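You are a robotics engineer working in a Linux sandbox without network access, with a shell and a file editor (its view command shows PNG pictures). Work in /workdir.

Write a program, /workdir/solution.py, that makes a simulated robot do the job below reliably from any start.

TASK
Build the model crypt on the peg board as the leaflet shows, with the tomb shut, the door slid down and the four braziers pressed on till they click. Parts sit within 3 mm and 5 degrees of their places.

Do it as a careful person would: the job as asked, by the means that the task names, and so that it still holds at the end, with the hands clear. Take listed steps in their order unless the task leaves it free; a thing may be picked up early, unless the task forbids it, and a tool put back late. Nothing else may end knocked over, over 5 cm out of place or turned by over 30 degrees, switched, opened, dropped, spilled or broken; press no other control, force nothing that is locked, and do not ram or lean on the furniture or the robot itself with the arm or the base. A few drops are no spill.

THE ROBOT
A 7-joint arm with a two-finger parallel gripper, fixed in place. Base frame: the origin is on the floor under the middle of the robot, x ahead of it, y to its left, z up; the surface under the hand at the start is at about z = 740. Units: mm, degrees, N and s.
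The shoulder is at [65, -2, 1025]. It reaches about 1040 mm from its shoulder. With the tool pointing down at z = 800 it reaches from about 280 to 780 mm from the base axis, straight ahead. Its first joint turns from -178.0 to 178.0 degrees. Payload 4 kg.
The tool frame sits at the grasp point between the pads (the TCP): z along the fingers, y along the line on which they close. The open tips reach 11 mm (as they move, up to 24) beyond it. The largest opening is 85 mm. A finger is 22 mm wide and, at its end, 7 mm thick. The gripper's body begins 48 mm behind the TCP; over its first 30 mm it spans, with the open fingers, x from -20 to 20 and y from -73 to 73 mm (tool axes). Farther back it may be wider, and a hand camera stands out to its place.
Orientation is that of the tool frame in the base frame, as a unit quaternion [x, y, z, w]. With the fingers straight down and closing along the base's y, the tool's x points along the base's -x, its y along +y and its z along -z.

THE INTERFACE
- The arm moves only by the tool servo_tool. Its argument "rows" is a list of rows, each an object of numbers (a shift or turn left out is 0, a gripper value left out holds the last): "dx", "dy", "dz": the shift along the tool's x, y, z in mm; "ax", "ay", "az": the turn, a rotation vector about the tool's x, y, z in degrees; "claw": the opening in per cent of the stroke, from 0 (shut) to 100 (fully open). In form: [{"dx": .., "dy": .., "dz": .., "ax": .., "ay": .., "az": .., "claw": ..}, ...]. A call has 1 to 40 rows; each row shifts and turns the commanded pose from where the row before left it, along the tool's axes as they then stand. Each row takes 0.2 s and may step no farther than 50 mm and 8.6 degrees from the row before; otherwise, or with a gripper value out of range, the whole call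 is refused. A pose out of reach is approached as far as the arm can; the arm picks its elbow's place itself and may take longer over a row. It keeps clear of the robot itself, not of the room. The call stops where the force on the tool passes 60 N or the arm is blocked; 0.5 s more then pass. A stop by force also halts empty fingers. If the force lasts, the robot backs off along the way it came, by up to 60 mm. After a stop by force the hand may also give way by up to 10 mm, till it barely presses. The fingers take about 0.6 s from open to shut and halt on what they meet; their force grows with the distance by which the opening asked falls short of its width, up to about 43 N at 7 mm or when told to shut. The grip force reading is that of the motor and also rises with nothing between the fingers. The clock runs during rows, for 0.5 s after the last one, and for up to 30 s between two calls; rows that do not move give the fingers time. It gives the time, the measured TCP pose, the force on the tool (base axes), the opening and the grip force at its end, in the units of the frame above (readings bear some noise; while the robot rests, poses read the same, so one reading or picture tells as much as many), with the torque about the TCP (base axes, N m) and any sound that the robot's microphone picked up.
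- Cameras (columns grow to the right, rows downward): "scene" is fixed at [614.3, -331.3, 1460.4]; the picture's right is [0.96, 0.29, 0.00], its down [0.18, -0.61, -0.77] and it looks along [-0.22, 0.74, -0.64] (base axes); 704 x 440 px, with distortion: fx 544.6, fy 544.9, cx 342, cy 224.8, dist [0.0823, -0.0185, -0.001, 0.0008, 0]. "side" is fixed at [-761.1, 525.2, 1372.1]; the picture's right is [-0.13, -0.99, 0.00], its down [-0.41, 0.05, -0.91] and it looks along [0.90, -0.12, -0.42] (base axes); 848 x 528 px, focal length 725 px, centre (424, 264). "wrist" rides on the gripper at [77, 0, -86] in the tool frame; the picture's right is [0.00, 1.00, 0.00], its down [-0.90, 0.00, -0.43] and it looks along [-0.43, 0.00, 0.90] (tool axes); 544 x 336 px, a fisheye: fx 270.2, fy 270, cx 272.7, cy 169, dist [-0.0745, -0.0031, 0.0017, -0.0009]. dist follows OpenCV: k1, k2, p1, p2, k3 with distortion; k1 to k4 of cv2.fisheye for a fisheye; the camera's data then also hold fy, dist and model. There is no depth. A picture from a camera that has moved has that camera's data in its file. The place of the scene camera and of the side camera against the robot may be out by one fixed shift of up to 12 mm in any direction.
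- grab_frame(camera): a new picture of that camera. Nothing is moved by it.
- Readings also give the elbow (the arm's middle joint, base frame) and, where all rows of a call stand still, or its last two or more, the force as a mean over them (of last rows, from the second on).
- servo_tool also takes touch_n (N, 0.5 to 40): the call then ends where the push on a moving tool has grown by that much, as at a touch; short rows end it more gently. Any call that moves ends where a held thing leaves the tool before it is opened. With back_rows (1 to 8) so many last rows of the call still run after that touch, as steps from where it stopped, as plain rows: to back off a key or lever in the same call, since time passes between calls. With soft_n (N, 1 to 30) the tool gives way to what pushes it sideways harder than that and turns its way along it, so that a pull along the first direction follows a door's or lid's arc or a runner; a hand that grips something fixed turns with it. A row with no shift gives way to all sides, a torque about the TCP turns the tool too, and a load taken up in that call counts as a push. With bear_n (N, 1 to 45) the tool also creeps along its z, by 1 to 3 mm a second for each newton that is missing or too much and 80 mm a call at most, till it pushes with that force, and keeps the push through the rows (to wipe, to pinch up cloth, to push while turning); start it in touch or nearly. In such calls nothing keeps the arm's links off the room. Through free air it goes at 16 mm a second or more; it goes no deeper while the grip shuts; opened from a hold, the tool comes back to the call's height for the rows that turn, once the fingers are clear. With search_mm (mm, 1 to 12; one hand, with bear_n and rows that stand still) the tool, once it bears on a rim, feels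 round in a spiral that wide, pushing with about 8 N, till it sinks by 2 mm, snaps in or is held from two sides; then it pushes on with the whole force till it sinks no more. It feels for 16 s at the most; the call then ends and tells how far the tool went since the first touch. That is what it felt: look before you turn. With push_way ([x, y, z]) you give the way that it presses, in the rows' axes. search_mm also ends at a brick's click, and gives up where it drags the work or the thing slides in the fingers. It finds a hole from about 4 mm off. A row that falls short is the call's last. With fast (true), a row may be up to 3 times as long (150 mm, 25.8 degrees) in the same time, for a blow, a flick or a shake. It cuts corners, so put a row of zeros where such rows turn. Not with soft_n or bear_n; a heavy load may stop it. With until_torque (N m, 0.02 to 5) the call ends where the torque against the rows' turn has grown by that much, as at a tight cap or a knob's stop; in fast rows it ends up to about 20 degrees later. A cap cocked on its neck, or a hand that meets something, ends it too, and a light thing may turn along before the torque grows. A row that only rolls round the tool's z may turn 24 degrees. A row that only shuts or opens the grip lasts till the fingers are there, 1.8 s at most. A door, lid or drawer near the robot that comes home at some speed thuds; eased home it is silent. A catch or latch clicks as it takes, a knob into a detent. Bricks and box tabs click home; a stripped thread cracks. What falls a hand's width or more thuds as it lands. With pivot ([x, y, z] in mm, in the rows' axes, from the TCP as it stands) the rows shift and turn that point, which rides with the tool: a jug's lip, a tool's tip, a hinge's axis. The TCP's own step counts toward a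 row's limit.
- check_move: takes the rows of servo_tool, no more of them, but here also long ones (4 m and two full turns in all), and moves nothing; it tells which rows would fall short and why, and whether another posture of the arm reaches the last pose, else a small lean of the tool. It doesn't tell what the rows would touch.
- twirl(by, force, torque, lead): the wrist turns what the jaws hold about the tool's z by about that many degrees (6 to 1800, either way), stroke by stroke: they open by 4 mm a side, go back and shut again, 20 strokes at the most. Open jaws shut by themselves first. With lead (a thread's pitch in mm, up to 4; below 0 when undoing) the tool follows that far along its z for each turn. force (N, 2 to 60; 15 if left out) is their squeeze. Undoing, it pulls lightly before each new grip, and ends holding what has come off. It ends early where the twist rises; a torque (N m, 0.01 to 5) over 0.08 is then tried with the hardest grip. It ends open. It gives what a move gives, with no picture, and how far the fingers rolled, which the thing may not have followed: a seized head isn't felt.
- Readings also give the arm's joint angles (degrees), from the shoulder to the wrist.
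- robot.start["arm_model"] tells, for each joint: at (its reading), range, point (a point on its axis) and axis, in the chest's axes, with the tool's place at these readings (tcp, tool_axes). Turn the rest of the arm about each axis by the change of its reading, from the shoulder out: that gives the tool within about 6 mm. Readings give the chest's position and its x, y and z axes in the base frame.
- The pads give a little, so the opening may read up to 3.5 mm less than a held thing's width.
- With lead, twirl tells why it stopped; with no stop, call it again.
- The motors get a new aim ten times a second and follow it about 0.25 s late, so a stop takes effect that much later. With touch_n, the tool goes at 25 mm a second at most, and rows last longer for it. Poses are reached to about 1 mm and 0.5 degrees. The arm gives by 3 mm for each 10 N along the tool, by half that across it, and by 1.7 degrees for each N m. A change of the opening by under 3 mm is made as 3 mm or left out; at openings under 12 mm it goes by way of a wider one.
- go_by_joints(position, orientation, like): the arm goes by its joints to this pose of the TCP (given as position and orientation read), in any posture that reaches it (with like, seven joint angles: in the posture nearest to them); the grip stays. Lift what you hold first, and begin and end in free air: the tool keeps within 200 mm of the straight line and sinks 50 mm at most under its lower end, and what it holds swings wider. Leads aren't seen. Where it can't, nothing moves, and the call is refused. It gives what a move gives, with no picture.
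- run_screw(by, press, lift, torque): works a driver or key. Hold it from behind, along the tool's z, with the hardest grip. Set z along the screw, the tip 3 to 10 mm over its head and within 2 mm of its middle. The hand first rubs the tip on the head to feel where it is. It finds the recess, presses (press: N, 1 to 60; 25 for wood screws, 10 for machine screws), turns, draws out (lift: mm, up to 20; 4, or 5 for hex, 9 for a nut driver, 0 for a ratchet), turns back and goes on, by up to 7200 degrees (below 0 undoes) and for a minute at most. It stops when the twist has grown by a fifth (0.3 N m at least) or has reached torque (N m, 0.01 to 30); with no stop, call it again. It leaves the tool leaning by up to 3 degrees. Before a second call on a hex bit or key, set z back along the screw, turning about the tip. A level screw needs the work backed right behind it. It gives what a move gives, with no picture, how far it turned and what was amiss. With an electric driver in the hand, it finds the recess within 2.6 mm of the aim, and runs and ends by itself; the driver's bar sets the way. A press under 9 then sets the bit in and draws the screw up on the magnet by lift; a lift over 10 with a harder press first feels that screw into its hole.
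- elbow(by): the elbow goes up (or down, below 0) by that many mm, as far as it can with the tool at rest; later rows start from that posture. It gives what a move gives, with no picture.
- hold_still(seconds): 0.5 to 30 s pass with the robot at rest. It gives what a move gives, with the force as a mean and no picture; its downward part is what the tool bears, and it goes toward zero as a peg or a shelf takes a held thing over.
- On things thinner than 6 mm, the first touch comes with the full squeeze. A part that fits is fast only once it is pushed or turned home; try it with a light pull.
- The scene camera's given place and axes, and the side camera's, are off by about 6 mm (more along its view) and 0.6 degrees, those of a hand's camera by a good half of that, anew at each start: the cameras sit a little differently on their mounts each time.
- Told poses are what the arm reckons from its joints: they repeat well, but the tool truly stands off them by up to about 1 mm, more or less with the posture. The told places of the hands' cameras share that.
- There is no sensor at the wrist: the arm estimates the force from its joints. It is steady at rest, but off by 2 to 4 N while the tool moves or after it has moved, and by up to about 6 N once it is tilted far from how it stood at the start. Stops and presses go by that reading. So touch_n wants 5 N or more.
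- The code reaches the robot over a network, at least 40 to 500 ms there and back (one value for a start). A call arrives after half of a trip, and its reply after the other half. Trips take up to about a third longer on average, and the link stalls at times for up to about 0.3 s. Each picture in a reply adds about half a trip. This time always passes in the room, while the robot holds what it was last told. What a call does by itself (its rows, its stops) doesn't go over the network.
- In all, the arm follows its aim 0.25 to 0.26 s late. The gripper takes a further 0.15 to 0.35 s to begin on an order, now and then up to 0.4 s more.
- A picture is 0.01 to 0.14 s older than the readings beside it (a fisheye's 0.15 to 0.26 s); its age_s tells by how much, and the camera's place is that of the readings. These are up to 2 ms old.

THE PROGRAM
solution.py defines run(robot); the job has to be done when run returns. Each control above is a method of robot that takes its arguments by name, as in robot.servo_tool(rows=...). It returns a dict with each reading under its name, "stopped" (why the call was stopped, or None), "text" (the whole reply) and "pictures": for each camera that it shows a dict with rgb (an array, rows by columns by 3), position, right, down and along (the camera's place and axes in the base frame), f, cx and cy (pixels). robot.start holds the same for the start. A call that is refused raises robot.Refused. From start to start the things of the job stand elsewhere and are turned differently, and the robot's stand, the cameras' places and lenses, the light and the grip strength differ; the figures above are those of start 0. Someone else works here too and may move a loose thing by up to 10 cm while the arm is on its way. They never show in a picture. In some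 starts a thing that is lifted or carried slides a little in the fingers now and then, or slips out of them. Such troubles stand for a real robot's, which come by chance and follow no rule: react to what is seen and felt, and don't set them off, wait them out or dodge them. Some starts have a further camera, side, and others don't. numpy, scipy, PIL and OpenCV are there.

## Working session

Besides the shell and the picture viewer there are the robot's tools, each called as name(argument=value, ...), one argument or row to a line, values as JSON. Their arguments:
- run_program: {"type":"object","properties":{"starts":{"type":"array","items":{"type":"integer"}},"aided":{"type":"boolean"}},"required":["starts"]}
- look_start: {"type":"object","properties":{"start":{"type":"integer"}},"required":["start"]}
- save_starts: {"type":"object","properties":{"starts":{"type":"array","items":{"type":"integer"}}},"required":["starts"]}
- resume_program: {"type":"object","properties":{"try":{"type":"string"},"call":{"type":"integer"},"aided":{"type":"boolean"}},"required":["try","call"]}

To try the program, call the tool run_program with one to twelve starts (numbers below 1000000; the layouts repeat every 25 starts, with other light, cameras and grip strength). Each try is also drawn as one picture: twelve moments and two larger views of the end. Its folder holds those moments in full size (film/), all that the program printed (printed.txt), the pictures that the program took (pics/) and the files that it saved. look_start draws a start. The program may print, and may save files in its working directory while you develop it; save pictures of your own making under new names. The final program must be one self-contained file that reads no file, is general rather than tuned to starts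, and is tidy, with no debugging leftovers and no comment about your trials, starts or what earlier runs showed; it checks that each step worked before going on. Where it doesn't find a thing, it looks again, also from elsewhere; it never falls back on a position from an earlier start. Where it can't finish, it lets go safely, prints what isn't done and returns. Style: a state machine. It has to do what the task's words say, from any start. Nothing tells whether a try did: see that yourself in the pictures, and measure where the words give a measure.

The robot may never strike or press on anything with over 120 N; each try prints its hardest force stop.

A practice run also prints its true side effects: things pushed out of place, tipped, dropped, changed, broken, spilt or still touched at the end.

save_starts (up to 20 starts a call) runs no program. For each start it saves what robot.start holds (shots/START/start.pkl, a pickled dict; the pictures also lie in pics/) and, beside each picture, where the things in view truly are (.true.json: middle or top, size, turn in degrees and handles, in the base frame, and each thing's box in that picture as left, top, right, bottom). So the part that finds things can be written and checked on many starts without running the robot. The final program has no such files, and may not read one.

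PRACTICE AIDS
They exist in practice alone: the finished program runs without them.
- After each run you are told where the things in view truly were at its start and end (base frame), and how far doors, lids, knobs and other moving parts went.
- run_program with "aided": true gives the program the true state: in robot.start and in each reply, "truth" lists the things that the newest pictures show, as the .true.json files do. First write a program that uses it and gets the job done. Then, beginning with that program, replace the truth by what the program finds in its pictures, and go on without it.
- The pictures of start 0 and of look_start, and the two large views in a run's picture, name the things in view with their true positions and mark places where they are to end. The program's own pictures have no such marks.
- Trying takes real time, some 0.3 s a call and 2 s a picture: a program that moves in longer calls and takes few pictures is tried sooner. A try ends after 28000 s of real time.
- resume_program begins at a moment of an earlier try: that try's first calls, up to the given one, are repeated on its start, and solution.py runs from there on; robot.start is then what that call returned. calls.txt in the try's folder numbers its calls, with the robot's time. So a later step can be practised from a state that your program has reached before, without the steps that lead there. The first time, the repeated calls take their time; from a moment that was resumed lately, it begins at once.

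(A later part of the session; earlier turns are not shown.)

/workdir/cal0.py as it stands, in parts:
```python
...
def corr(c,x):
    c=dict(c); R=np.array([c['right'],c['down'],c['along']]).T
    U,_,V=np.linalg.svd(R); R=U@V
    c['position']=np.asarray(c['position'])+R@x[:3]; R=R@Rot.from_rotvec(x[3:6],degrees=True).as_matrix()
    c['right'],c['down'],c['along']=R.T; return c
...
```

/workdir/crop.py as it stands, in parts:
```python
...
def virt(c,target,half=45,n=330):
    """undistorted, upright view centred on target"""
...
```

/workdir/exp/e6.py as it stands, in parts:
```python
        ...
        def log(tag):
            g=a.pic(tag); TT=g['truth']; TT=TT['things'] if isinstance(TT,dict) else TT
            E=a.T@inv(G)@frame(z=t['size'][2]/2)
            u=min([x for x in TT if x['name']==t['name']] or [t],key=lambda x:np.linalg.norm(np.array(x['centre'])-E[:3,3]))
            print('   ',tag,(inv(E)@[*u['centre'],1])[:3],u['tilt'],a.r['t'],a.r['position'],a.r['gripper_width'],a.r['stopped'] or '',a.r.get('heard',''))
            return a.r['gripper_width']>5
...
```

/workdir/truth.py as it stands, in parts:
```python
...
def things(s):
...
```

View /workdir/v/a.png

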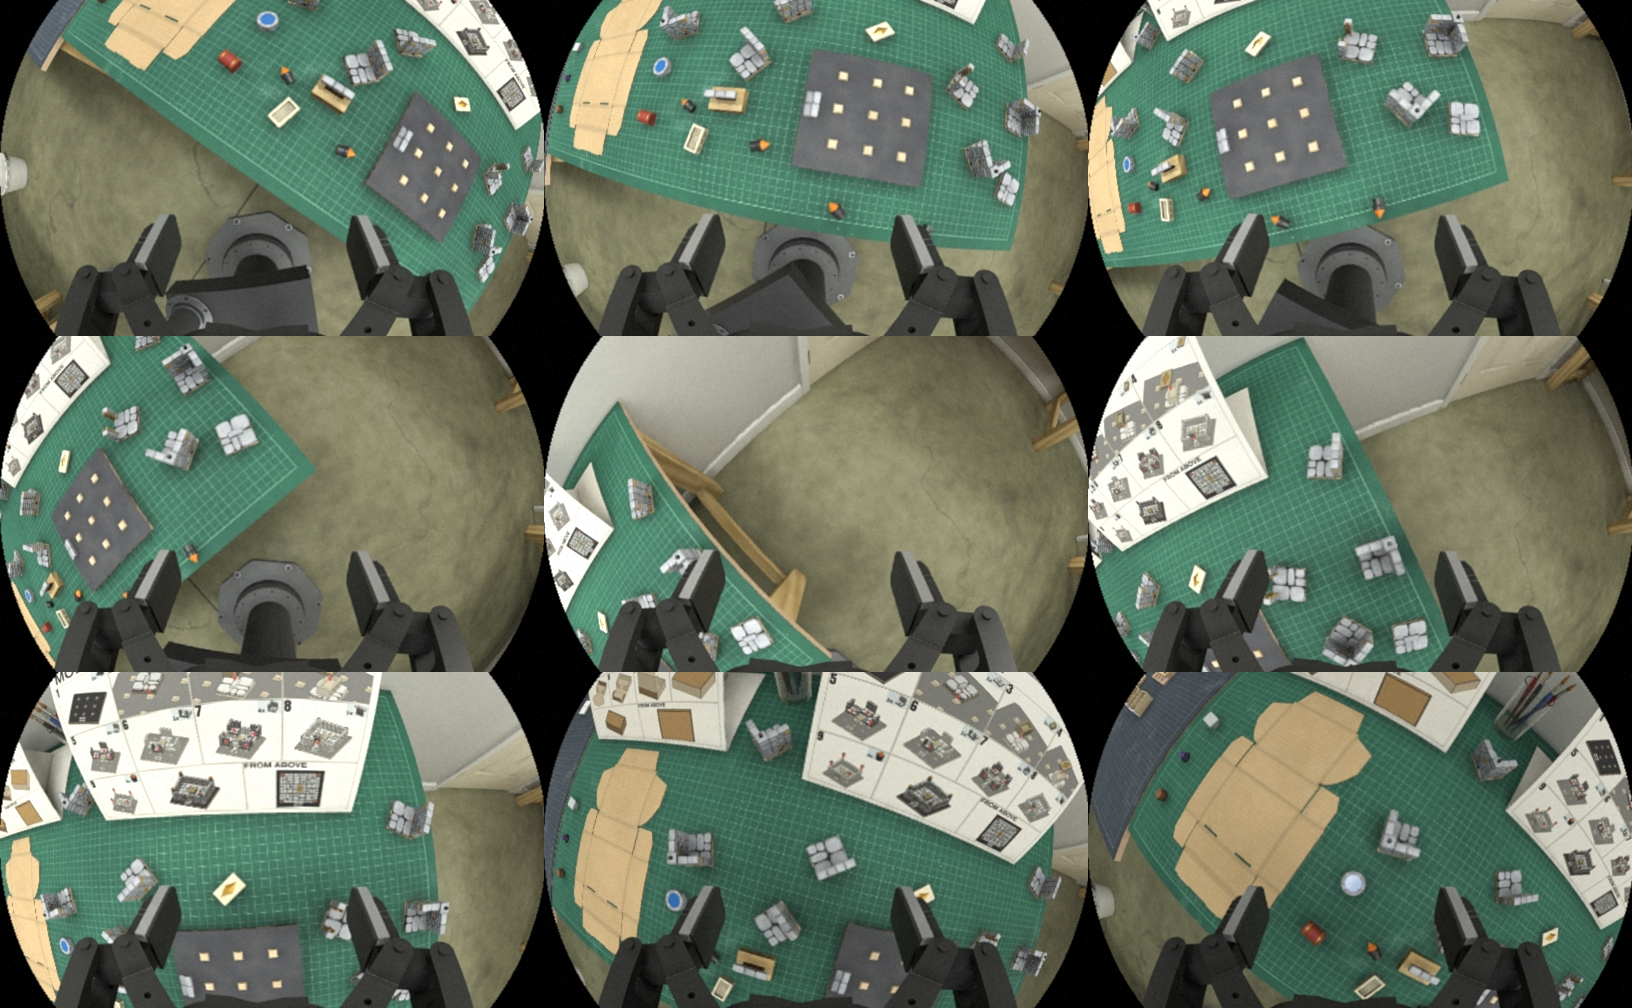

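```bash
cd /workdir; ls; cat geo.py; cat truth.py; cat exp/base.py
```

```text
cal0.npy
cal0.py
crop.py
exp
geo.py
ortho.py
pics
runs
shots
solution.py
src
start0
truth.py
v
import numpy as np, cv2, pickle, json
from scipy.spatial.transform import Rotation as Rot
def project(c,P):
    P=np.asarray(P,float); d=P-np.asarray(c['position'])
    x=d@np.asarray(c['right']); y=d@np.asarray(c['down']); z=d@np.asarray(c['along'])
    fy=c.get('fy',c['f']); k=c.get('dist')
    if c.get('model')=='fisheye':
        r=np.hypot(x,y)+1e-9; t=np.arctan2(r,z); t2=t*t
        td=t*(1+t2*(k[0]+t2*(k[1]+t2*(k[2]+t2*k[3])))); a=x/r*td; b=y/r*td
    else:
        a=x/z; b=y/z
        if k is not None:
            r2=a*a+b*b; g=1+r2*(k[0]+r2*(k[1]+r2*k[4]))
            a,b=a*g+2*k[2]*a*b+k[3]*(r2+2*a*a), b*g+k[2]*(r2+2*b*b)+2*k[3]*a*b
    return np.stack([c['f']*a+c['cx'],fy*b+c['cy']],-1)
def rays(c,uv):
    uv=np.asarray(uv,float); fy=c.get('fy',c['f']); k=c.get('dist')
    a=(uv[...,0]-c['cx'])/c['f']; b=(uv[...,1]-c['cy'])/fy
    if c.get('model')=='fisheye':
        td=np.hypot(a,b)+1e-12; t=td.copy()
        for _ in range(12):
            t2=t*t; t=td/(1+t2*(k[0]+t2*(k[1]+t2*(k[2]+t2*k[3]))))
        v=np.stack([a/td*np.sin(t),b/td*np.sin(t),np.cos(t)],-1)
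    else:
        x,y=a,b
        if k is not None:
            for _ in range(8):
                r2=x*x+y*y; g=1+r2*(k[0]+r2*(k[1]+r2*k[4]))
                x,y=(a-2*k[2]*x*y-k[3]*(r2+2*x*x))/g,(b-k[2]*(r2+2*y*y)-2*k[3]*x*y)/g
        v=np.stack([x,y,np.ones_like(x)],-1); v/=np.linalg.norm(v,axis=-1,keepdims=True)
    return v@np.array([c['right'],c['down'],c['along']])
def hit(c,uv,z):
    d=rays(c,uv); p=np.asarray(c['position']); return p+d*((z-p[2])/d[...,2])[...,None]
def tri(obs):
    A=np.zeros((3,3));b=np.zeros(3)
    for c,uv in obs:
        d=rays(c,uv); M=np.eye(3)-np.outer(d,d); A+=M; b+=M@np.asarray(c['position'])
    return np.linalg.solve(A,b)
def start(s): return pickle.load(open(f'/workdir/shots/{s}/start.pkl','rb'))
import json, numpy as np
def things(s):
    out=[]
    for c in ['scene','wrist','side']:
        try: t=json.load(open(f'/workdir/shots/{s}/pics/000_{c}.true.json'))['things']
        except Exception: continue
        for x in t:
            if not any(x['name']==y['name'] and x['centre']==y['centre'] for y in out): out.append(x)
    return out
import numpy as np, pickle
from scipy.spatial.transform import Rotation as Rot
np.set_printoptions(precision=2,suppress=True,linewidth=200)
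def frame(x=0,y=0,z=0,yaw=0,pitch=0,roll=0):
    T=np.eye(4); T[:3,:3]=Rot.from_euler('ZYX',[yaw,pitch,roll],degrees=True).as_matrix(); T[:3,3]=x,y,z; return T
inv=np.linalg.inv
DOWN=frame(pitch=180)
def ik(T):
    W=T[:3,3]-309.5*T[:3,2]-[60,0,1024.8]; a,b=420.8,314.3; D=np.linalg.norm(W)
    j1=np.arctan2(W[1],W[0]); j4=np.pi-np.arccos(np.clip((a*a+b*b-D*D)/(2*a*b),-1,1))
    j2=np.arccos(W[2]/D)-np.arccos(np.clip((a*a+D*D-b*b)/(2*a*D),-1,1))
    M=Rot.from_euler('ZY',[j1,j2+j4]).as_matrix().T@T[:3,:3]@np.diag([-1.,-1,1])
    return np.degrees([j1,j2,0,j4,-np.arctan2(M[1,2],M[0,2]),np.arccos(M[2,2]),-np.arctan2(M[2,1],-M[2,0])])
def tip(w): return -33.0+np.sqrt(57.15**2-(w/2-4.9)**2)
class A:
    def __init__(s,robot): s.robot=robot; s.r=robot.start; s.log=[]
    @property
    def T(s):
        T=np.eye(4); T[:3,:3]=Rot.from_quat(s.r['orientation']).as_matrix(); T[:3,3]=s.r['position']; return T
    def say(s,tag=''):
        r=s.r; extra={k:v for k,v in r.items() if k not in ('stopped','text','t','position','orientation','contact_force','mean force','ft_torque','gripper_width','finger_force','joint angles','elbow',"joints allow a turn about the tool's z of",'chest position','chest axes','pictures','truth','arm_model')}
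        print(tag,'t',r['t'],'p',r['position'],'F',r.get('mean force',r['contact_force']),'w',r['gripper_width'],r['finger_force'],(r['stopped'] or '')[:50],{k:v for k,v in extra.items() if not k.startswith('stopped')} or '')
    def rows(s,poses,claw=None,still=2,**kw):
        rows=[]; T=s.T
        for U in poses:
            D=inv(T)@U; T=U
            rows.append(dict(zip(['dx','dy','dz','ax','ay','az'],map(float,[*D[:3,3],*Rot.from_matrix(D[:3,:3]).as_rotvec(degrees=True)]))))
        rows+=[{'dx':0.0} for _ in range(still)]
        if claw is not None: rows[0]['claw']=float(np.clip(claw/.85,0,100))
        for k in range(0,len(rows),40):
            s.r=s.robot.servo_tool(rows=rows[k:k+40],**kw)
            if s.r['stopped']: break
    def line(s,U,step=35,**kw):
        T=s.T; rv=Rot.from_matrix(T[:3,:3].T@U[:3,:3]).as_rotvec()
        n=int(max(np.linalg.norm(U[:3,3]-T[:3,3])/step,np.degrees(np.linalg.norm(rv))/8))+1
        P=[]
        for i in range(1,n+1):
            V=np.eye(4); V[:3,:3]=T[:3,:3]@Rot.from_rotvec(rv*i/n).as_matrix(); V[:3,3]=T[:3,3]+(U[:3,3]-T[:3,3])*i/n; P.append(V)
        s.rows(P,**kw)
    def transit(s,U,h=900,**kw):
        T=s.T; A_=T.copy(); A_[2,3]=max(h,T[2,3]); B=U.copy(); B[2,3]=max(h,U[2,3])
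        if A_[2,3]-T[2,3]>2: s.line(A_,still=0)
        qa,qb=ik(A_),ik(B); n=int(max(np.linalg.norm(B[:3,3]-A_[:3,3])/35,(abs(qb-qa)[[0,1,3,4,5,6]].sum())/9))+2
        P=[]
        for i in range(1,n+1):
            q=np.radians(qa+(qb-qa)*i/n); V=np.eye(4)
            V[:3,:3]=(Rot.from_euler('ZY',[q[0],q[1]+q[3]])*Rot.from_euler('ZYZ',[-q[4],q[5],np.pi-q[6]])).as_matrix(); V[:3,3]=A_[:3,3]+(B[:3,3]-A_[:3,3])*i/n; P.append(V)
        Q=[];T=s.T
        for V in P:
            rv=Rot.from_matrix(T[:3,:3].T@V[:3,:3]).as_rotvec()
            if np.degrees(np.linalg.norm(rv))>8:
                H=np.eye(4); H[:3,:3]=T[:3,:3]@Rot.from_rotvec(rv/2).as_matrix(); H[:3,3]=(T[:3,3]+V[:3,3])/2; Q.append(H)
            Q.append(V); T=V
        s.rows(Q,**kw); s.line(U)
    def up(s,dz,**kw): s.line(frame(z=dz)@s.T,**kw)
    def grip(s,w): s.rows([],claw=w,still=2)
    def joints(s,U):
        s.r=s.robot.go_by_joints(position=list(map(float,U[:3,3])),orientation=list(map(float,Rot.from_matrix(U[:3,:3]).as_quat())),like=list(map(float,ik(U))))
    def pic(s,name,cam='wrist'):
        g=s.robot.grab_frame(camera=cam); s.log.append((name,g['pictures'][cam],{k:v for k,v in s.r.items() if k!='pictures'})); return g
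    def save(s): pickle.dump(s.log,open('log.pkl','wb'))

def truth(a,name,near):
    g=a.robot.grab_frame(camera='scene'); T=g['truth']; T=T['things'] if isinstance(T,dict) else T
    t=min([t for t in T if name in t['name']],key=lambda t:np.hypot(t['centre'][0]-near[0],t['centre'][1]-near[1]))
    return t
def pick(a,name,near,G,w,z0=740):
    for k in range(3):
        t=truth(a,name,near); P=frame(t['centre'][0],t['centre'][1],z0,yaw=t['yaw'])
        a.transit(frame(z=70)@P@G,claw=w,h=900)
        u=truth(a,name,near)
        if u['centre']==t['centre']: break
    a.pic('pre '+name); a.line(frame(z=8)@P@G); a.line(P@G); a.grip(0); a.say('grip '+name); a.pic('grip '+name)
    return inv(P)@a.T
def rel(a,B,G):
    D=inv(B)@a.T@inv(G); return np.r_[D[:3,3],Rot.from_matrix(D[:3,:3]).as_rotvec(degrees=True)]
def probe(a,B,G,offs,h=12,f=12):
    for dx,dy,yaw in offs:
        U=frame(z=h)@B@frame(dx,dy,0,yaw)@G
        a.line(U); a.line(U); r0=rel(a,B,G)
        a.up(-h-4,step=2,touch_n=f,still=0); print((dx,dy,yaw),r0,'->',rel(a,B,G),end=' '); a.say()
        if (dx,dy,yaw)!=(0,0,0): a.up(h+2)
def release(a,w,push=3):
    a.up(-push); a.say('  push'); a.up(push-1); a.grip(w); a.up(70)
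def best(P,B,Gs):
    return min(Gs,key=lambda G:max(abs(ik(P@G)[6]),abs(ik(B@G)[6])))
```

```bash
cd /workdir; cat cal0.py; cat crop.py; cat ortho.py; cat exp/e6.py; ls runs; ls shots/0 shots/0/pics
```

```text
from geo import *
from scipy.optimize import least_squares
L=pickle.load(open('runs/004_start0/log.pkl','rb'))
def corr(c,x):
    c=dict(c); R=np.array([c['right'],c['down'],c['along']]).T
    U,_,V=np.linalg.svd(R); R=U@V
    c['position']=np.asarray(c['position'])+R@x[:3]; R=R@Rot.from_rotvec(x[3:6],degrees=True).as_matrix()
    c['right'],c['down'],c['along']=R.T; return c
def pegs(b):
    g=np.array([(i,j) for i in(-1,0,1) for j in(-1,0,1)])*b[4]
    a=np.radians(b[2]); R=np.array([[np.cos(a),-np.sin(a)],[np.sin(a),np.cos(a)]])
    return np.c_[g@R.T+b[:2],np.full(9,b[3])]
if __name__=='__main__':
  b0=np.array([385,352.4,-43,755,51.5])
  obs=[]
  for k,(n,c,r) in enumerate(L):
    im=c['rgb'].astype(np.float32); P=pegs(b0)
    for i,p in enumerate(P):
        d=p-c['position']; D=np.linalg.norm(d)
        if D>330 or -d[2]/D<.75: continue
        u=project(c,p); rad=270*17/D
        if not(rad+30<u[0]<514-rad and rad<u[1]<335-rad) or (u[1]>200 and abs(u[0]-272)>70): continue
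        Y,X=np.mgrid[:336,:544]; m=np.hypot(X-u[0],Y-u[1])<rad
        v=im[...,0]-im[...,2]; bg=np.median(v[m]); top=np.percentile(v[m],97)
        if top-bg<20: continue
        w=np.clip((v-bg-.3*(top-bg))/(.4*(top-bg)),0,1)*m
        A=w.sum()*(D/270)**2
        if 100<A<260: obs.append((k,i,np.array([(w*X).sum(),(w*Y).sum()])/w.sum()))
  def res(x):
    P=pegs(x[6:]); cs={k:corr(L[k][1],x) for k in set(o[0] for o in obs)}
    return np.concatenate([project(cs[k],P[i])-u for k,i,u in obs])
  s=least_squares(res,np.r_[np.zeros(6),b0],loss='soft_l1',f_scale=.3)
  print(len(obs),s.x.round(2),np.median(abs(s.fun)),np.sqrt(np.diag(np.linalg.inv(s.jac.T@s.jac))).round(2)*.3)
  np.save('cal0.npy',s.x)
  r=s.fun.reshape(-1,2)
  for k in sorted(set(o[0] for o in obs)):
    q=r[[o[0]==k for o in obs]]; print(k,len(q),q.mean(0).round(2),q.std(0).round(2))
from geo import *
def virt(c,target,half=45,n=330):
    """undistorted, upright view centred on target"""
    p=np.asarray(c['position']); a=np.asarray(target,float)-p; D=np.linalg.norm(a); a/=D
    r=np.cross(a,[0,0,1.]); 
    if np.linalg.norm(r)<.1: r=np.cross(a,[0,1,0.])
    r/=np.linalg.norm(r); d=np.cross(a,r)
    g=np.linspace(-half,half,n); X,Y=np.meshgrid(g,g)
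    P=np.asarray(target)+X[...,None]*r+Y[...,None]*d
    uv=project(c,P).astype(np.float32)
    return cv2.remap(c['rgb'][...,::-1],uv[...,0],uv[...,1],cv2.INTER_CUBIC)
from cal0 import *
X=np.load('cal0.npy')
def ortho(c,xy,yaw,z,half=32,n=448):
    a=np.radians(yaw); ex=np.array([np.cos(a),np.sin(a),0]); ey=np.array([-np.sin(a),np.cos(a),0])
    g=np.linspace(-half,half,n); U,V=np.meshgrid(g,-g)
    P=np.array([*xy,z])+U[...,None]*ex+V[...,None]*ey
    uv=project(c,P).astype(np.float32)
    im=cv2.remap(np.ascontiguousarray(c['rgb'][...,::-1]),uv[...,0],uv[...,1],cv2.INTER_CUBIC)
    for t in range(-30,31,5):
        k=int(round((t+half)/(2*half)*(n-1))); l=14 if t%10==0 else 7
        for q in (0,n-l): 
            cv2.line(im,(k,q),(k,q+l),(0,0,255),1); cv2.line(im,(q,k),(q+l,k),(0,0,255),1)
    return im
if __name__=='__main__':
  def V(n): return [corr(c,X) for m,c,r in L if m==n]
  rows=[]
  rows.append([ortho(V('wall')[0],(87,423),-117,802),ortho(V('corner2')[0],(399,104),99,802),ortho(V('corner2')[0],(399,104),99,808),ortho(V('doorway')[1],(638,303),28,793)])
  rows.append([ortho(V('floor')[0],(527,243),-75,752),ortho(V('door')[0],(205,442),-65,794),ortho(V('door')[0],(205,442),-65,766),ortho(V('doorway')[2],(638,303),28,793)])
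  rows.append([ortho(V('tomb')[0],(292,458),-14,758),ortho(V('lid')[0],(484,131),-73,749),ortho(V('brazier')[0],(320,170),96,749),ortho(V('board')[0],X[6:8]+Rot.from_euler('z',X[8],degrees=True).apply([0,-80,0])[:2],X[8],755)])
  cv2.imwrite('v/a.png',np.vstack([np.hstack(r) for r in rows]))
def view(a,pos,az,pitch):
    R=frame(yaw=az)@frame(pitch=-(pitch+25.45))@frame(yaw=180)@DOWN
    R[:3,3]=np.array(pos)-R[:3,:3]@[77,0,-86]; return R
def run(robot):
    a=A(robot); first=True
    def polar(r,az,z): return [60+r*np.cos(np.radians(az)),r*np.sin(np.radians(az)),z]
    for r,z,pitch,azs in ((400,1130,0,(80,55,30,5)),(650,1130,8,(0,20,40,60,80))):
        for az in azs:
            U=view(a,polar(r,az,z),az,pitch)
            if first: a.joints(U); first=False
            a.line(U); a.pic('survey')
    g=a.pic('scene','scene'); T=g['truth']; T=T['things'] if isinstance(T,dict) else T
    b=[t for t in T if 'board' in t['name']][0]['centre']; az=np.degrees(np.arctan2(b[1],b[0]-60))
    for dy,tilt in ((0,30),(70,10),(-70,10),(0,0),(120,0),(-120,0)):
        U=frame(b[0],b[1],757,yaw=az)@frame(pitch=-tilt)@frame(yaw=180+dy)@DOWN@frame(35,0,-130)
        U[:3,3]-=max(0,np.hypot(*(U[:2,3]-309.5*U[:2,2]-[60,0]))-680)*np.array([np.cos(np.radians(az)),np.sin(np.radians(az)),0])
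        a.line(U); a.pic('cal')
    c=[t for t in T if 'wall' in t['name'] and np.hypot(t['centre'][0]-60,t['centre'][1])<640]
    c+=[t for t in T if 'corner' in t['name'] and np.hypot(t['centre'][0]-60,t['centre'][1])<600]
    for t in c[:4]:
        P=frame(t['centre'][0],t['centre'][1],740,yaw=t['yaw']); g=frame(9 if 'corner' in t['name'] else 0,19.9,40+tip(11))
        G=best(P,P,[g@DOWN,g@frame(yaw=180)@DOWN]); t0=t
        G=pick(a,t['name'],t['centre'],G,30); T0=a.T; P=T0@inv(G)
        if a.r['gripper_width']<5: a.grip(30); a.up(80); continue
        def log(tag):
            g=a.pic(tag); TT=g['truth']; TT=TT['things'] if isinstance(TT,dict) else TT
            E=a.T@inv(G)@frame(z=t['size'][2]/2)
            u=min([x for x in TT if x['name']==t['name']] or [t],key=lambda x:np.linalg.norm(np.array(x['centre'])-E[:3,3]))
            print('   ',tag,(inv(E)@[*u['centre'],1])[:3],u['tilt'],a.r['t'],a.r['position'],a.r['gripper_width'],a.r['stopped'] or '',a.r.get('heard',''))
            return a.r['gripper_width']>5
        a.up(100); ok=log('lifted')
        if ok:
            U=a.T; U[:2,3]=b[:2]; U[:2,3]+=.3*(np.array([60,0])-U[:2,3]); a.line(U); ok=log('carried')
        if ok: a.line(frame(z=100)@T0); ok=log('back')
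        if ok:
            a.up(-80); a.up(-24,step=3,touch_n=8); log('down')
        a.grip(30); a.up(90)
    a.save()
003_start0
004_start0
005_start0
006_start0
007_start0
008_start0
009_start0
010_start0
011_start1
011_start11
011_start2
011_start20
011_start21
011_start3
011_start5
011_start8
shots/0:
pics
start.pkl

shots/0/pics:
000_scene.json
000_scene.png
000_scene.true.json
000_side.json
000_side.png
000_side.true.json
000_wrist.json
000_wrist.png
000_wrist.true.json
```

View /workdir/start0/pics/000_scene.png

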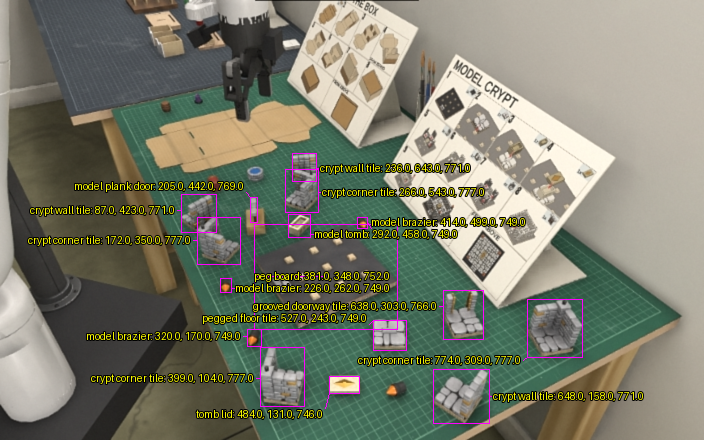

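```bash
cd /workdir; python -c "
from geo import *
L=pickle.load(open('runs/011_start8/log.pkl','rb'))
S=[c['rgb'][...,::-1] for n,c,r in L if n=='survey']
cv2.imwrite('v/a.png',np.vstack([np.hstack(S[i:i+3]) for i in (0,3,6)]))
print([n for n,c,r in L]); print({k:v for k,v in L[0][1].items() if k!='rgb'})
"; cat shots/0/pics/000_scene.true.json | head -c 1500
```

```text
['survey', 'survey', 'survey', 'survey', 'survey', 'survey', 'survey', 'survey', 'survey', 'scene', 'cal', 'cal', 'cal', 'cal', 'cal', 'cal', 'pre crypt wall tile', 'grip crypt wall tile', 'pre crypt corner tile', 'grip crypt corner tile']
{'position': array([ 129.7,  394.2, 1130.6]), 'right': array([ 0.984 , -0.178 , -0.0033]), 'down': array([-0.178 , -0.984 , -0.0019]), 'along': array([-0.0029,  0.0025, -1.    ]), 'f': 270.2, 'cx': 272.7, 'cy': 169.0, 'fy': 270.0, 'dist': array([-0.0745, -0.0031,  0.0017, -0.0009]), 'model': 'fisheye', 'age_s': 0.178}
{"time_s": 0.0, "things": [{"name": "peg board", "centre": [381.0, 348.0, 752.0], "size": [184.0, 196.0, 24.0], "yaw": -43.0, "tilt": 0, "foot_top_z": [740.0, 764.0], "box": [254, 224, 397, 329]}, {"name": "pegged floor tile", "centre": [527.0, 243.0, 749.0], "size": [51.0, 51.0, 18.0], "yaw": -75.0, "tilt": 0, "foot_top_z": [740.0, 757.0], "box": [373, 320, 406, 350]}, {"name": "crypt wall tile", "centre": [87.0, 423.0, 771.0], "size": [51.0, 51.0, 63.0], "yaw": -117.0, "tilt": 0, "foot_top_z": [740.0, 803.0], "box": [181, 194, 216, 232]}, {"name": "crypt wall tile", "centre": [236.0, 643.0, 771.0], "size": [51.0, 51.0, 63.0], "yaw": -154.0, "tilt": 0, "foot_top_z": [740.0, 803.0], "box": [292, 153, 316, 181]}, {"name": "crypt wall tile", "centre": [648.0, 158.0, 771.0], "size": [51.0, 51.0, 63.0], "yaw": -112.0, "tilt": 0, "foot_top_z": [740.0, 803.0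], "box": [433, 369, 489, 423]}, {"name": "grooved doorway tile", "centre": [638.0, 303.0, 766.0], "size": [51.0, 51.0, 53.0], "yaw": 28.0, "tilt": 0, "foot_top_z": [740.0, 793.0], "box": [443, 290, 483, 339]}, {"name": "crypt corner tile", "centre": [172.0, 350.0, 777.0], "size": [51.0, 51.0, 74.0], "yaw": 82.0, "tilt": 0, "foot_top_z": [740.0, 814.0], "box": [197, 217, 240, 264]}, {"name": "crypt corner tile", "centre": [774.0, 309.0, 777.0], "size": [51.0, 51.0, 74.0], "yaw": -62.0, "tilt": 0, "foot_top_z": [740.0, 814.0], "box": [527, 299, 582, 357]}, {"name": "crypt corner tile", "centre": [399.0, 104.0, 777.0], "size": [51
```

View /workdir/v/a.png

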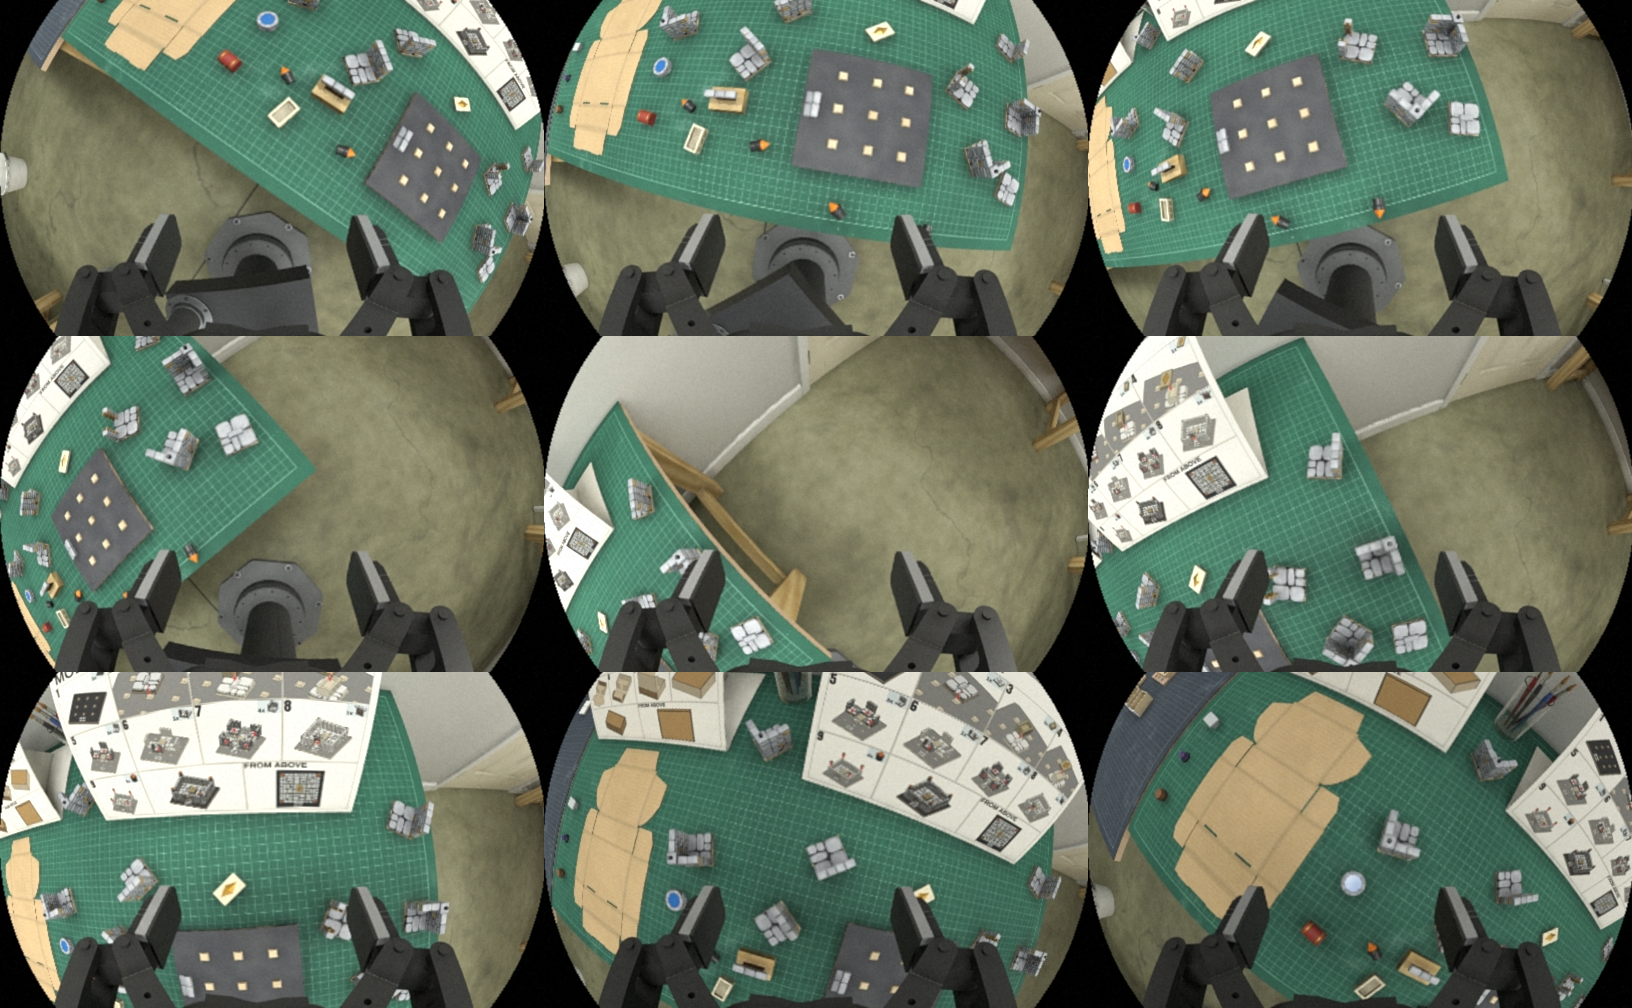

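```bash
cd /workdir; python -c "
from geo import *
L=pickle.load(open('runs/006_start0/log.pkl','rb'))
print([n for n,c,r in L])
S=[c['rgb'][...,::-1] for n,c,r in L]
idx=[0,1,2,5,6,7,15,16,17]
cv2.imwrite('v/a.png',np.vstack([np.hstack([S[j] for j in idx[i:i+3]]) for i in (0,3,6)]))
L=pickle.load(open('runs/007_start0/log.pkl','rb'))
print([n for n,c,r in L])
L=pickle.load(open('runs/004_start0/log.pkl','rb'))
print([n for n,c,r in L])
"
```

```text
['pre floor', 'grip floor', 'above floor', 'down floor', 'after floor', 'pre model tomb', 'grip model tomb', 'above model tomb', 'down model tomb', 'after model tomb', 'pre lid', 'grip lid', 'above lid', 'down lid', 'after lid', 'pre wall', 'grip wall', 'above wall', 'down wall', 'after wall', 'pre wall', 'grip wall', 'above wall', 'down wall', 'after wall', 'pre wall', 'grip wall', 'above wall', 'down wall', 'after wall', 'pre doorway', 'grip doorway', 'above doorway', 'down doorway', 'after doorway']
['pre corner', 'grip corner', 'above corner', 'down corner', 'after corner', 'pre corner', 'grip corner', 'above corner', 'down corner', 'after corner', 'pre corner', 'grip corner', 'above corner', 'down corner', 'after corner', 'pre plank', 'grip plank', 'above plank', 'down plank', 'after plank']
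['wall', 'wall', 'wall', 'wall', 'wall', 'door', 'door', 'door', 'door', 'door', 'corner', 'corner', 'corner', 'corner', 'corner', 'tomb', 'tomb', 'tomb', 'tomb', 'tomb', 'board', 'board', 'board', 'board', 'board', 'brazier', 'brazier', 'brazier', 'brazier', 'brazier', 'lid', 'lid', 'lid', 'lid', 'lid', 'floor', 'floor', 'floor', 'floor', 'floor', 'doorway', 'doorway', 'doorway', 'doorway', 'doorway', 'wall2', 'wall2', 'wall2', 'wall2', 'wall2', 'corner2', 'corner2', 'corner2', 'corner2', 'corner2']
```

View /workdir/v/a.png

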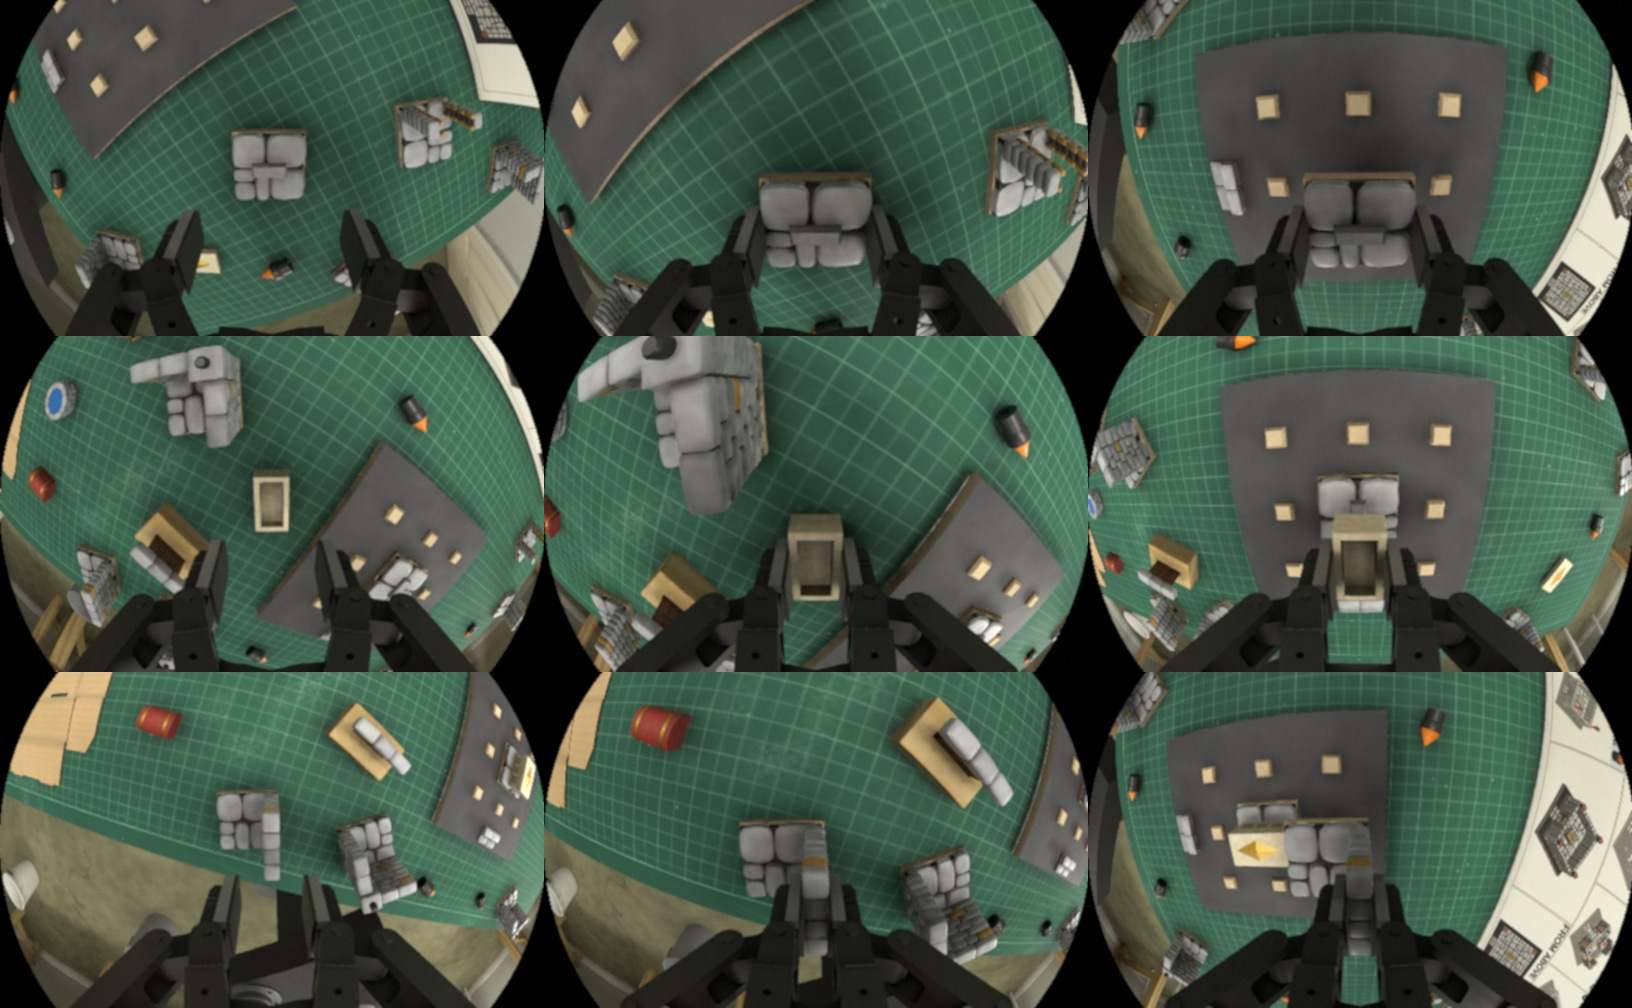

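```bash
cd /workdir; cat > /tmp/a.py <<'E'
import sys; sys.path.insert(0,'/workdir')
from truth import *
p=51.8
for s in range(25):
    b=[t for t in things(s) if 'board' in t['name']][0]
    a=np.radians(b['yaw']); R=np.array([[np.cos(a),-np.sin(a)],[np.sin(a),np.cos(a)]]); c=np.array(b['centre'][:2])+R@[0,6]
    r=lambda x,y: int(np.hypot(*(c+R@[x,y]-[60,0])))
    az=np.degrees(np.arctan2(c[1],c[0]-60))
    print(s,'c',r(0,0),'az',int(az),'rel yaw',int((b['yaw']-az+180)%360-180),'door',r(0,-71.7),'walls',r(0,71.7),r(71.7,0),r(-71.7,0),'pins',sorted(r(x,y) for x in(-69,69) for y in(-69,69)))
E
python /tmp/a.py
python -c "
from geo import *
from crop import virt
from cal0 import corr
X=np.load('cal0.npy')
L=pickle.load(open('runs/004_start0/log.pkl','rb'))
def V(n): return [corr(c,X) for m,c,r in L if m==n]
rows=[]
for n,p,h in (('door',(205,442,765),48),('doorway',(638,303,765),48),('brazier',(320,170,749),24),('lid',(484,131,746),32)):
    rows.append(np.hstack([virt(c,p,h,300) for c in V(n)]))
cv2.imwrite('v/a.png',np.vstack(rows))
"
```

```text
0 c 479 az 47 rel yaw -90 door 407 walls 551 484 485 pins [415, 416, 552, 553]
1 c 623 az 27 rel yaw -60 door 562 walls 687 661 592 pins [530, 604, 657, 718]
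2 c 631 az 46 rel yaw -98 door 560 walls 702 625 645 pins [556, 577, 694, 711]
3 c 692 az 35 rel yaw -76 door 622 walls 761 712 678 pins [610, 647, 747, 777]
4 c 469 az 27 rel yaw -171 door 463 walls 485 398 540 pins [394, 419, 532, 551]
5 c 610 az 28 rel yaw 106 door 679 walls 542 593 634 pins [526, 570, 662, 697]
6 c 587 az 42 rel yaw -89 door 516 walls 659 592 591 pins [522, 523, 659, 660]
7 c 557 az 45 rel yaw -90 door 485 walls 629 561 562 pins [493, 493, 630, 630]
8 c 486 az 44 rel yaw -179 door 491 walls 492 414 558 pins [422, 423, 559, 559]
9 c 608 az 39 rel yaw -92 door 536 walls 679 608 615 pins [539, 547, 677, 683]
10 c 514 az 41 rel yaw -94 door 443 walls 586 514 524 pins [445, 456, 583, 592]
11 c 692 az 29 rel yaw 15 door 715 walls 676 761 623 pins [609, 650, 744, 779]
12 c 560 az 27 rel yaw -77 door 491 walls 631 580 549 pins [481, 515, 618, 645]
13 c 543 az 29 rel yaw -167 door 532 walls 563 473 613 pins [463, 498, 601, 628]
14 c 549 az 35 rel yaw -80 door 478 walls 620 565 542 pins [473, 499, 611, 631]
15 c 507 az 45 rel yaw -90 door 435 walls 579 512 512 pins [443, 444, 580, 580]
16 c 625 az 31 rel yaw -76 door 556 walls 695 646 612 pins [544, 580, 681, 710]
17 c 617 az 22 rel yaw -71 door 549 walls 685 643 597 pins [531, 580, 666, 706]
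18 c 545 az 41 rel yaw -80 door 475 walls 616 562 538 pins [469, 495, 607, 628]
19 c 600 az 36 rel yaw -82 door 529 walls 672 614 595 pins [526, 547, 664, 681]
20 c 638 az 36 rel yaw -68 door 572 walls 705 668 615 pins [550, 606, 683, 729]
21 c 671 az 43 rel yaw -2 door 673 walls 678 743 600 pins [604, 609, 741, 746]
22 c 600 az 34 rel yaw -77 door 530 walls 670 619 589 pins [520, 553, 658, 684]
23 c 569 az 39 rel yaw -179 door 573 walls 575 498 641 pins [504, 506, 642, 643]
24 c 507 az 45 rel yaw -90 door 435 walls 579 512 512 pins [443, 444, 580, 580]
```

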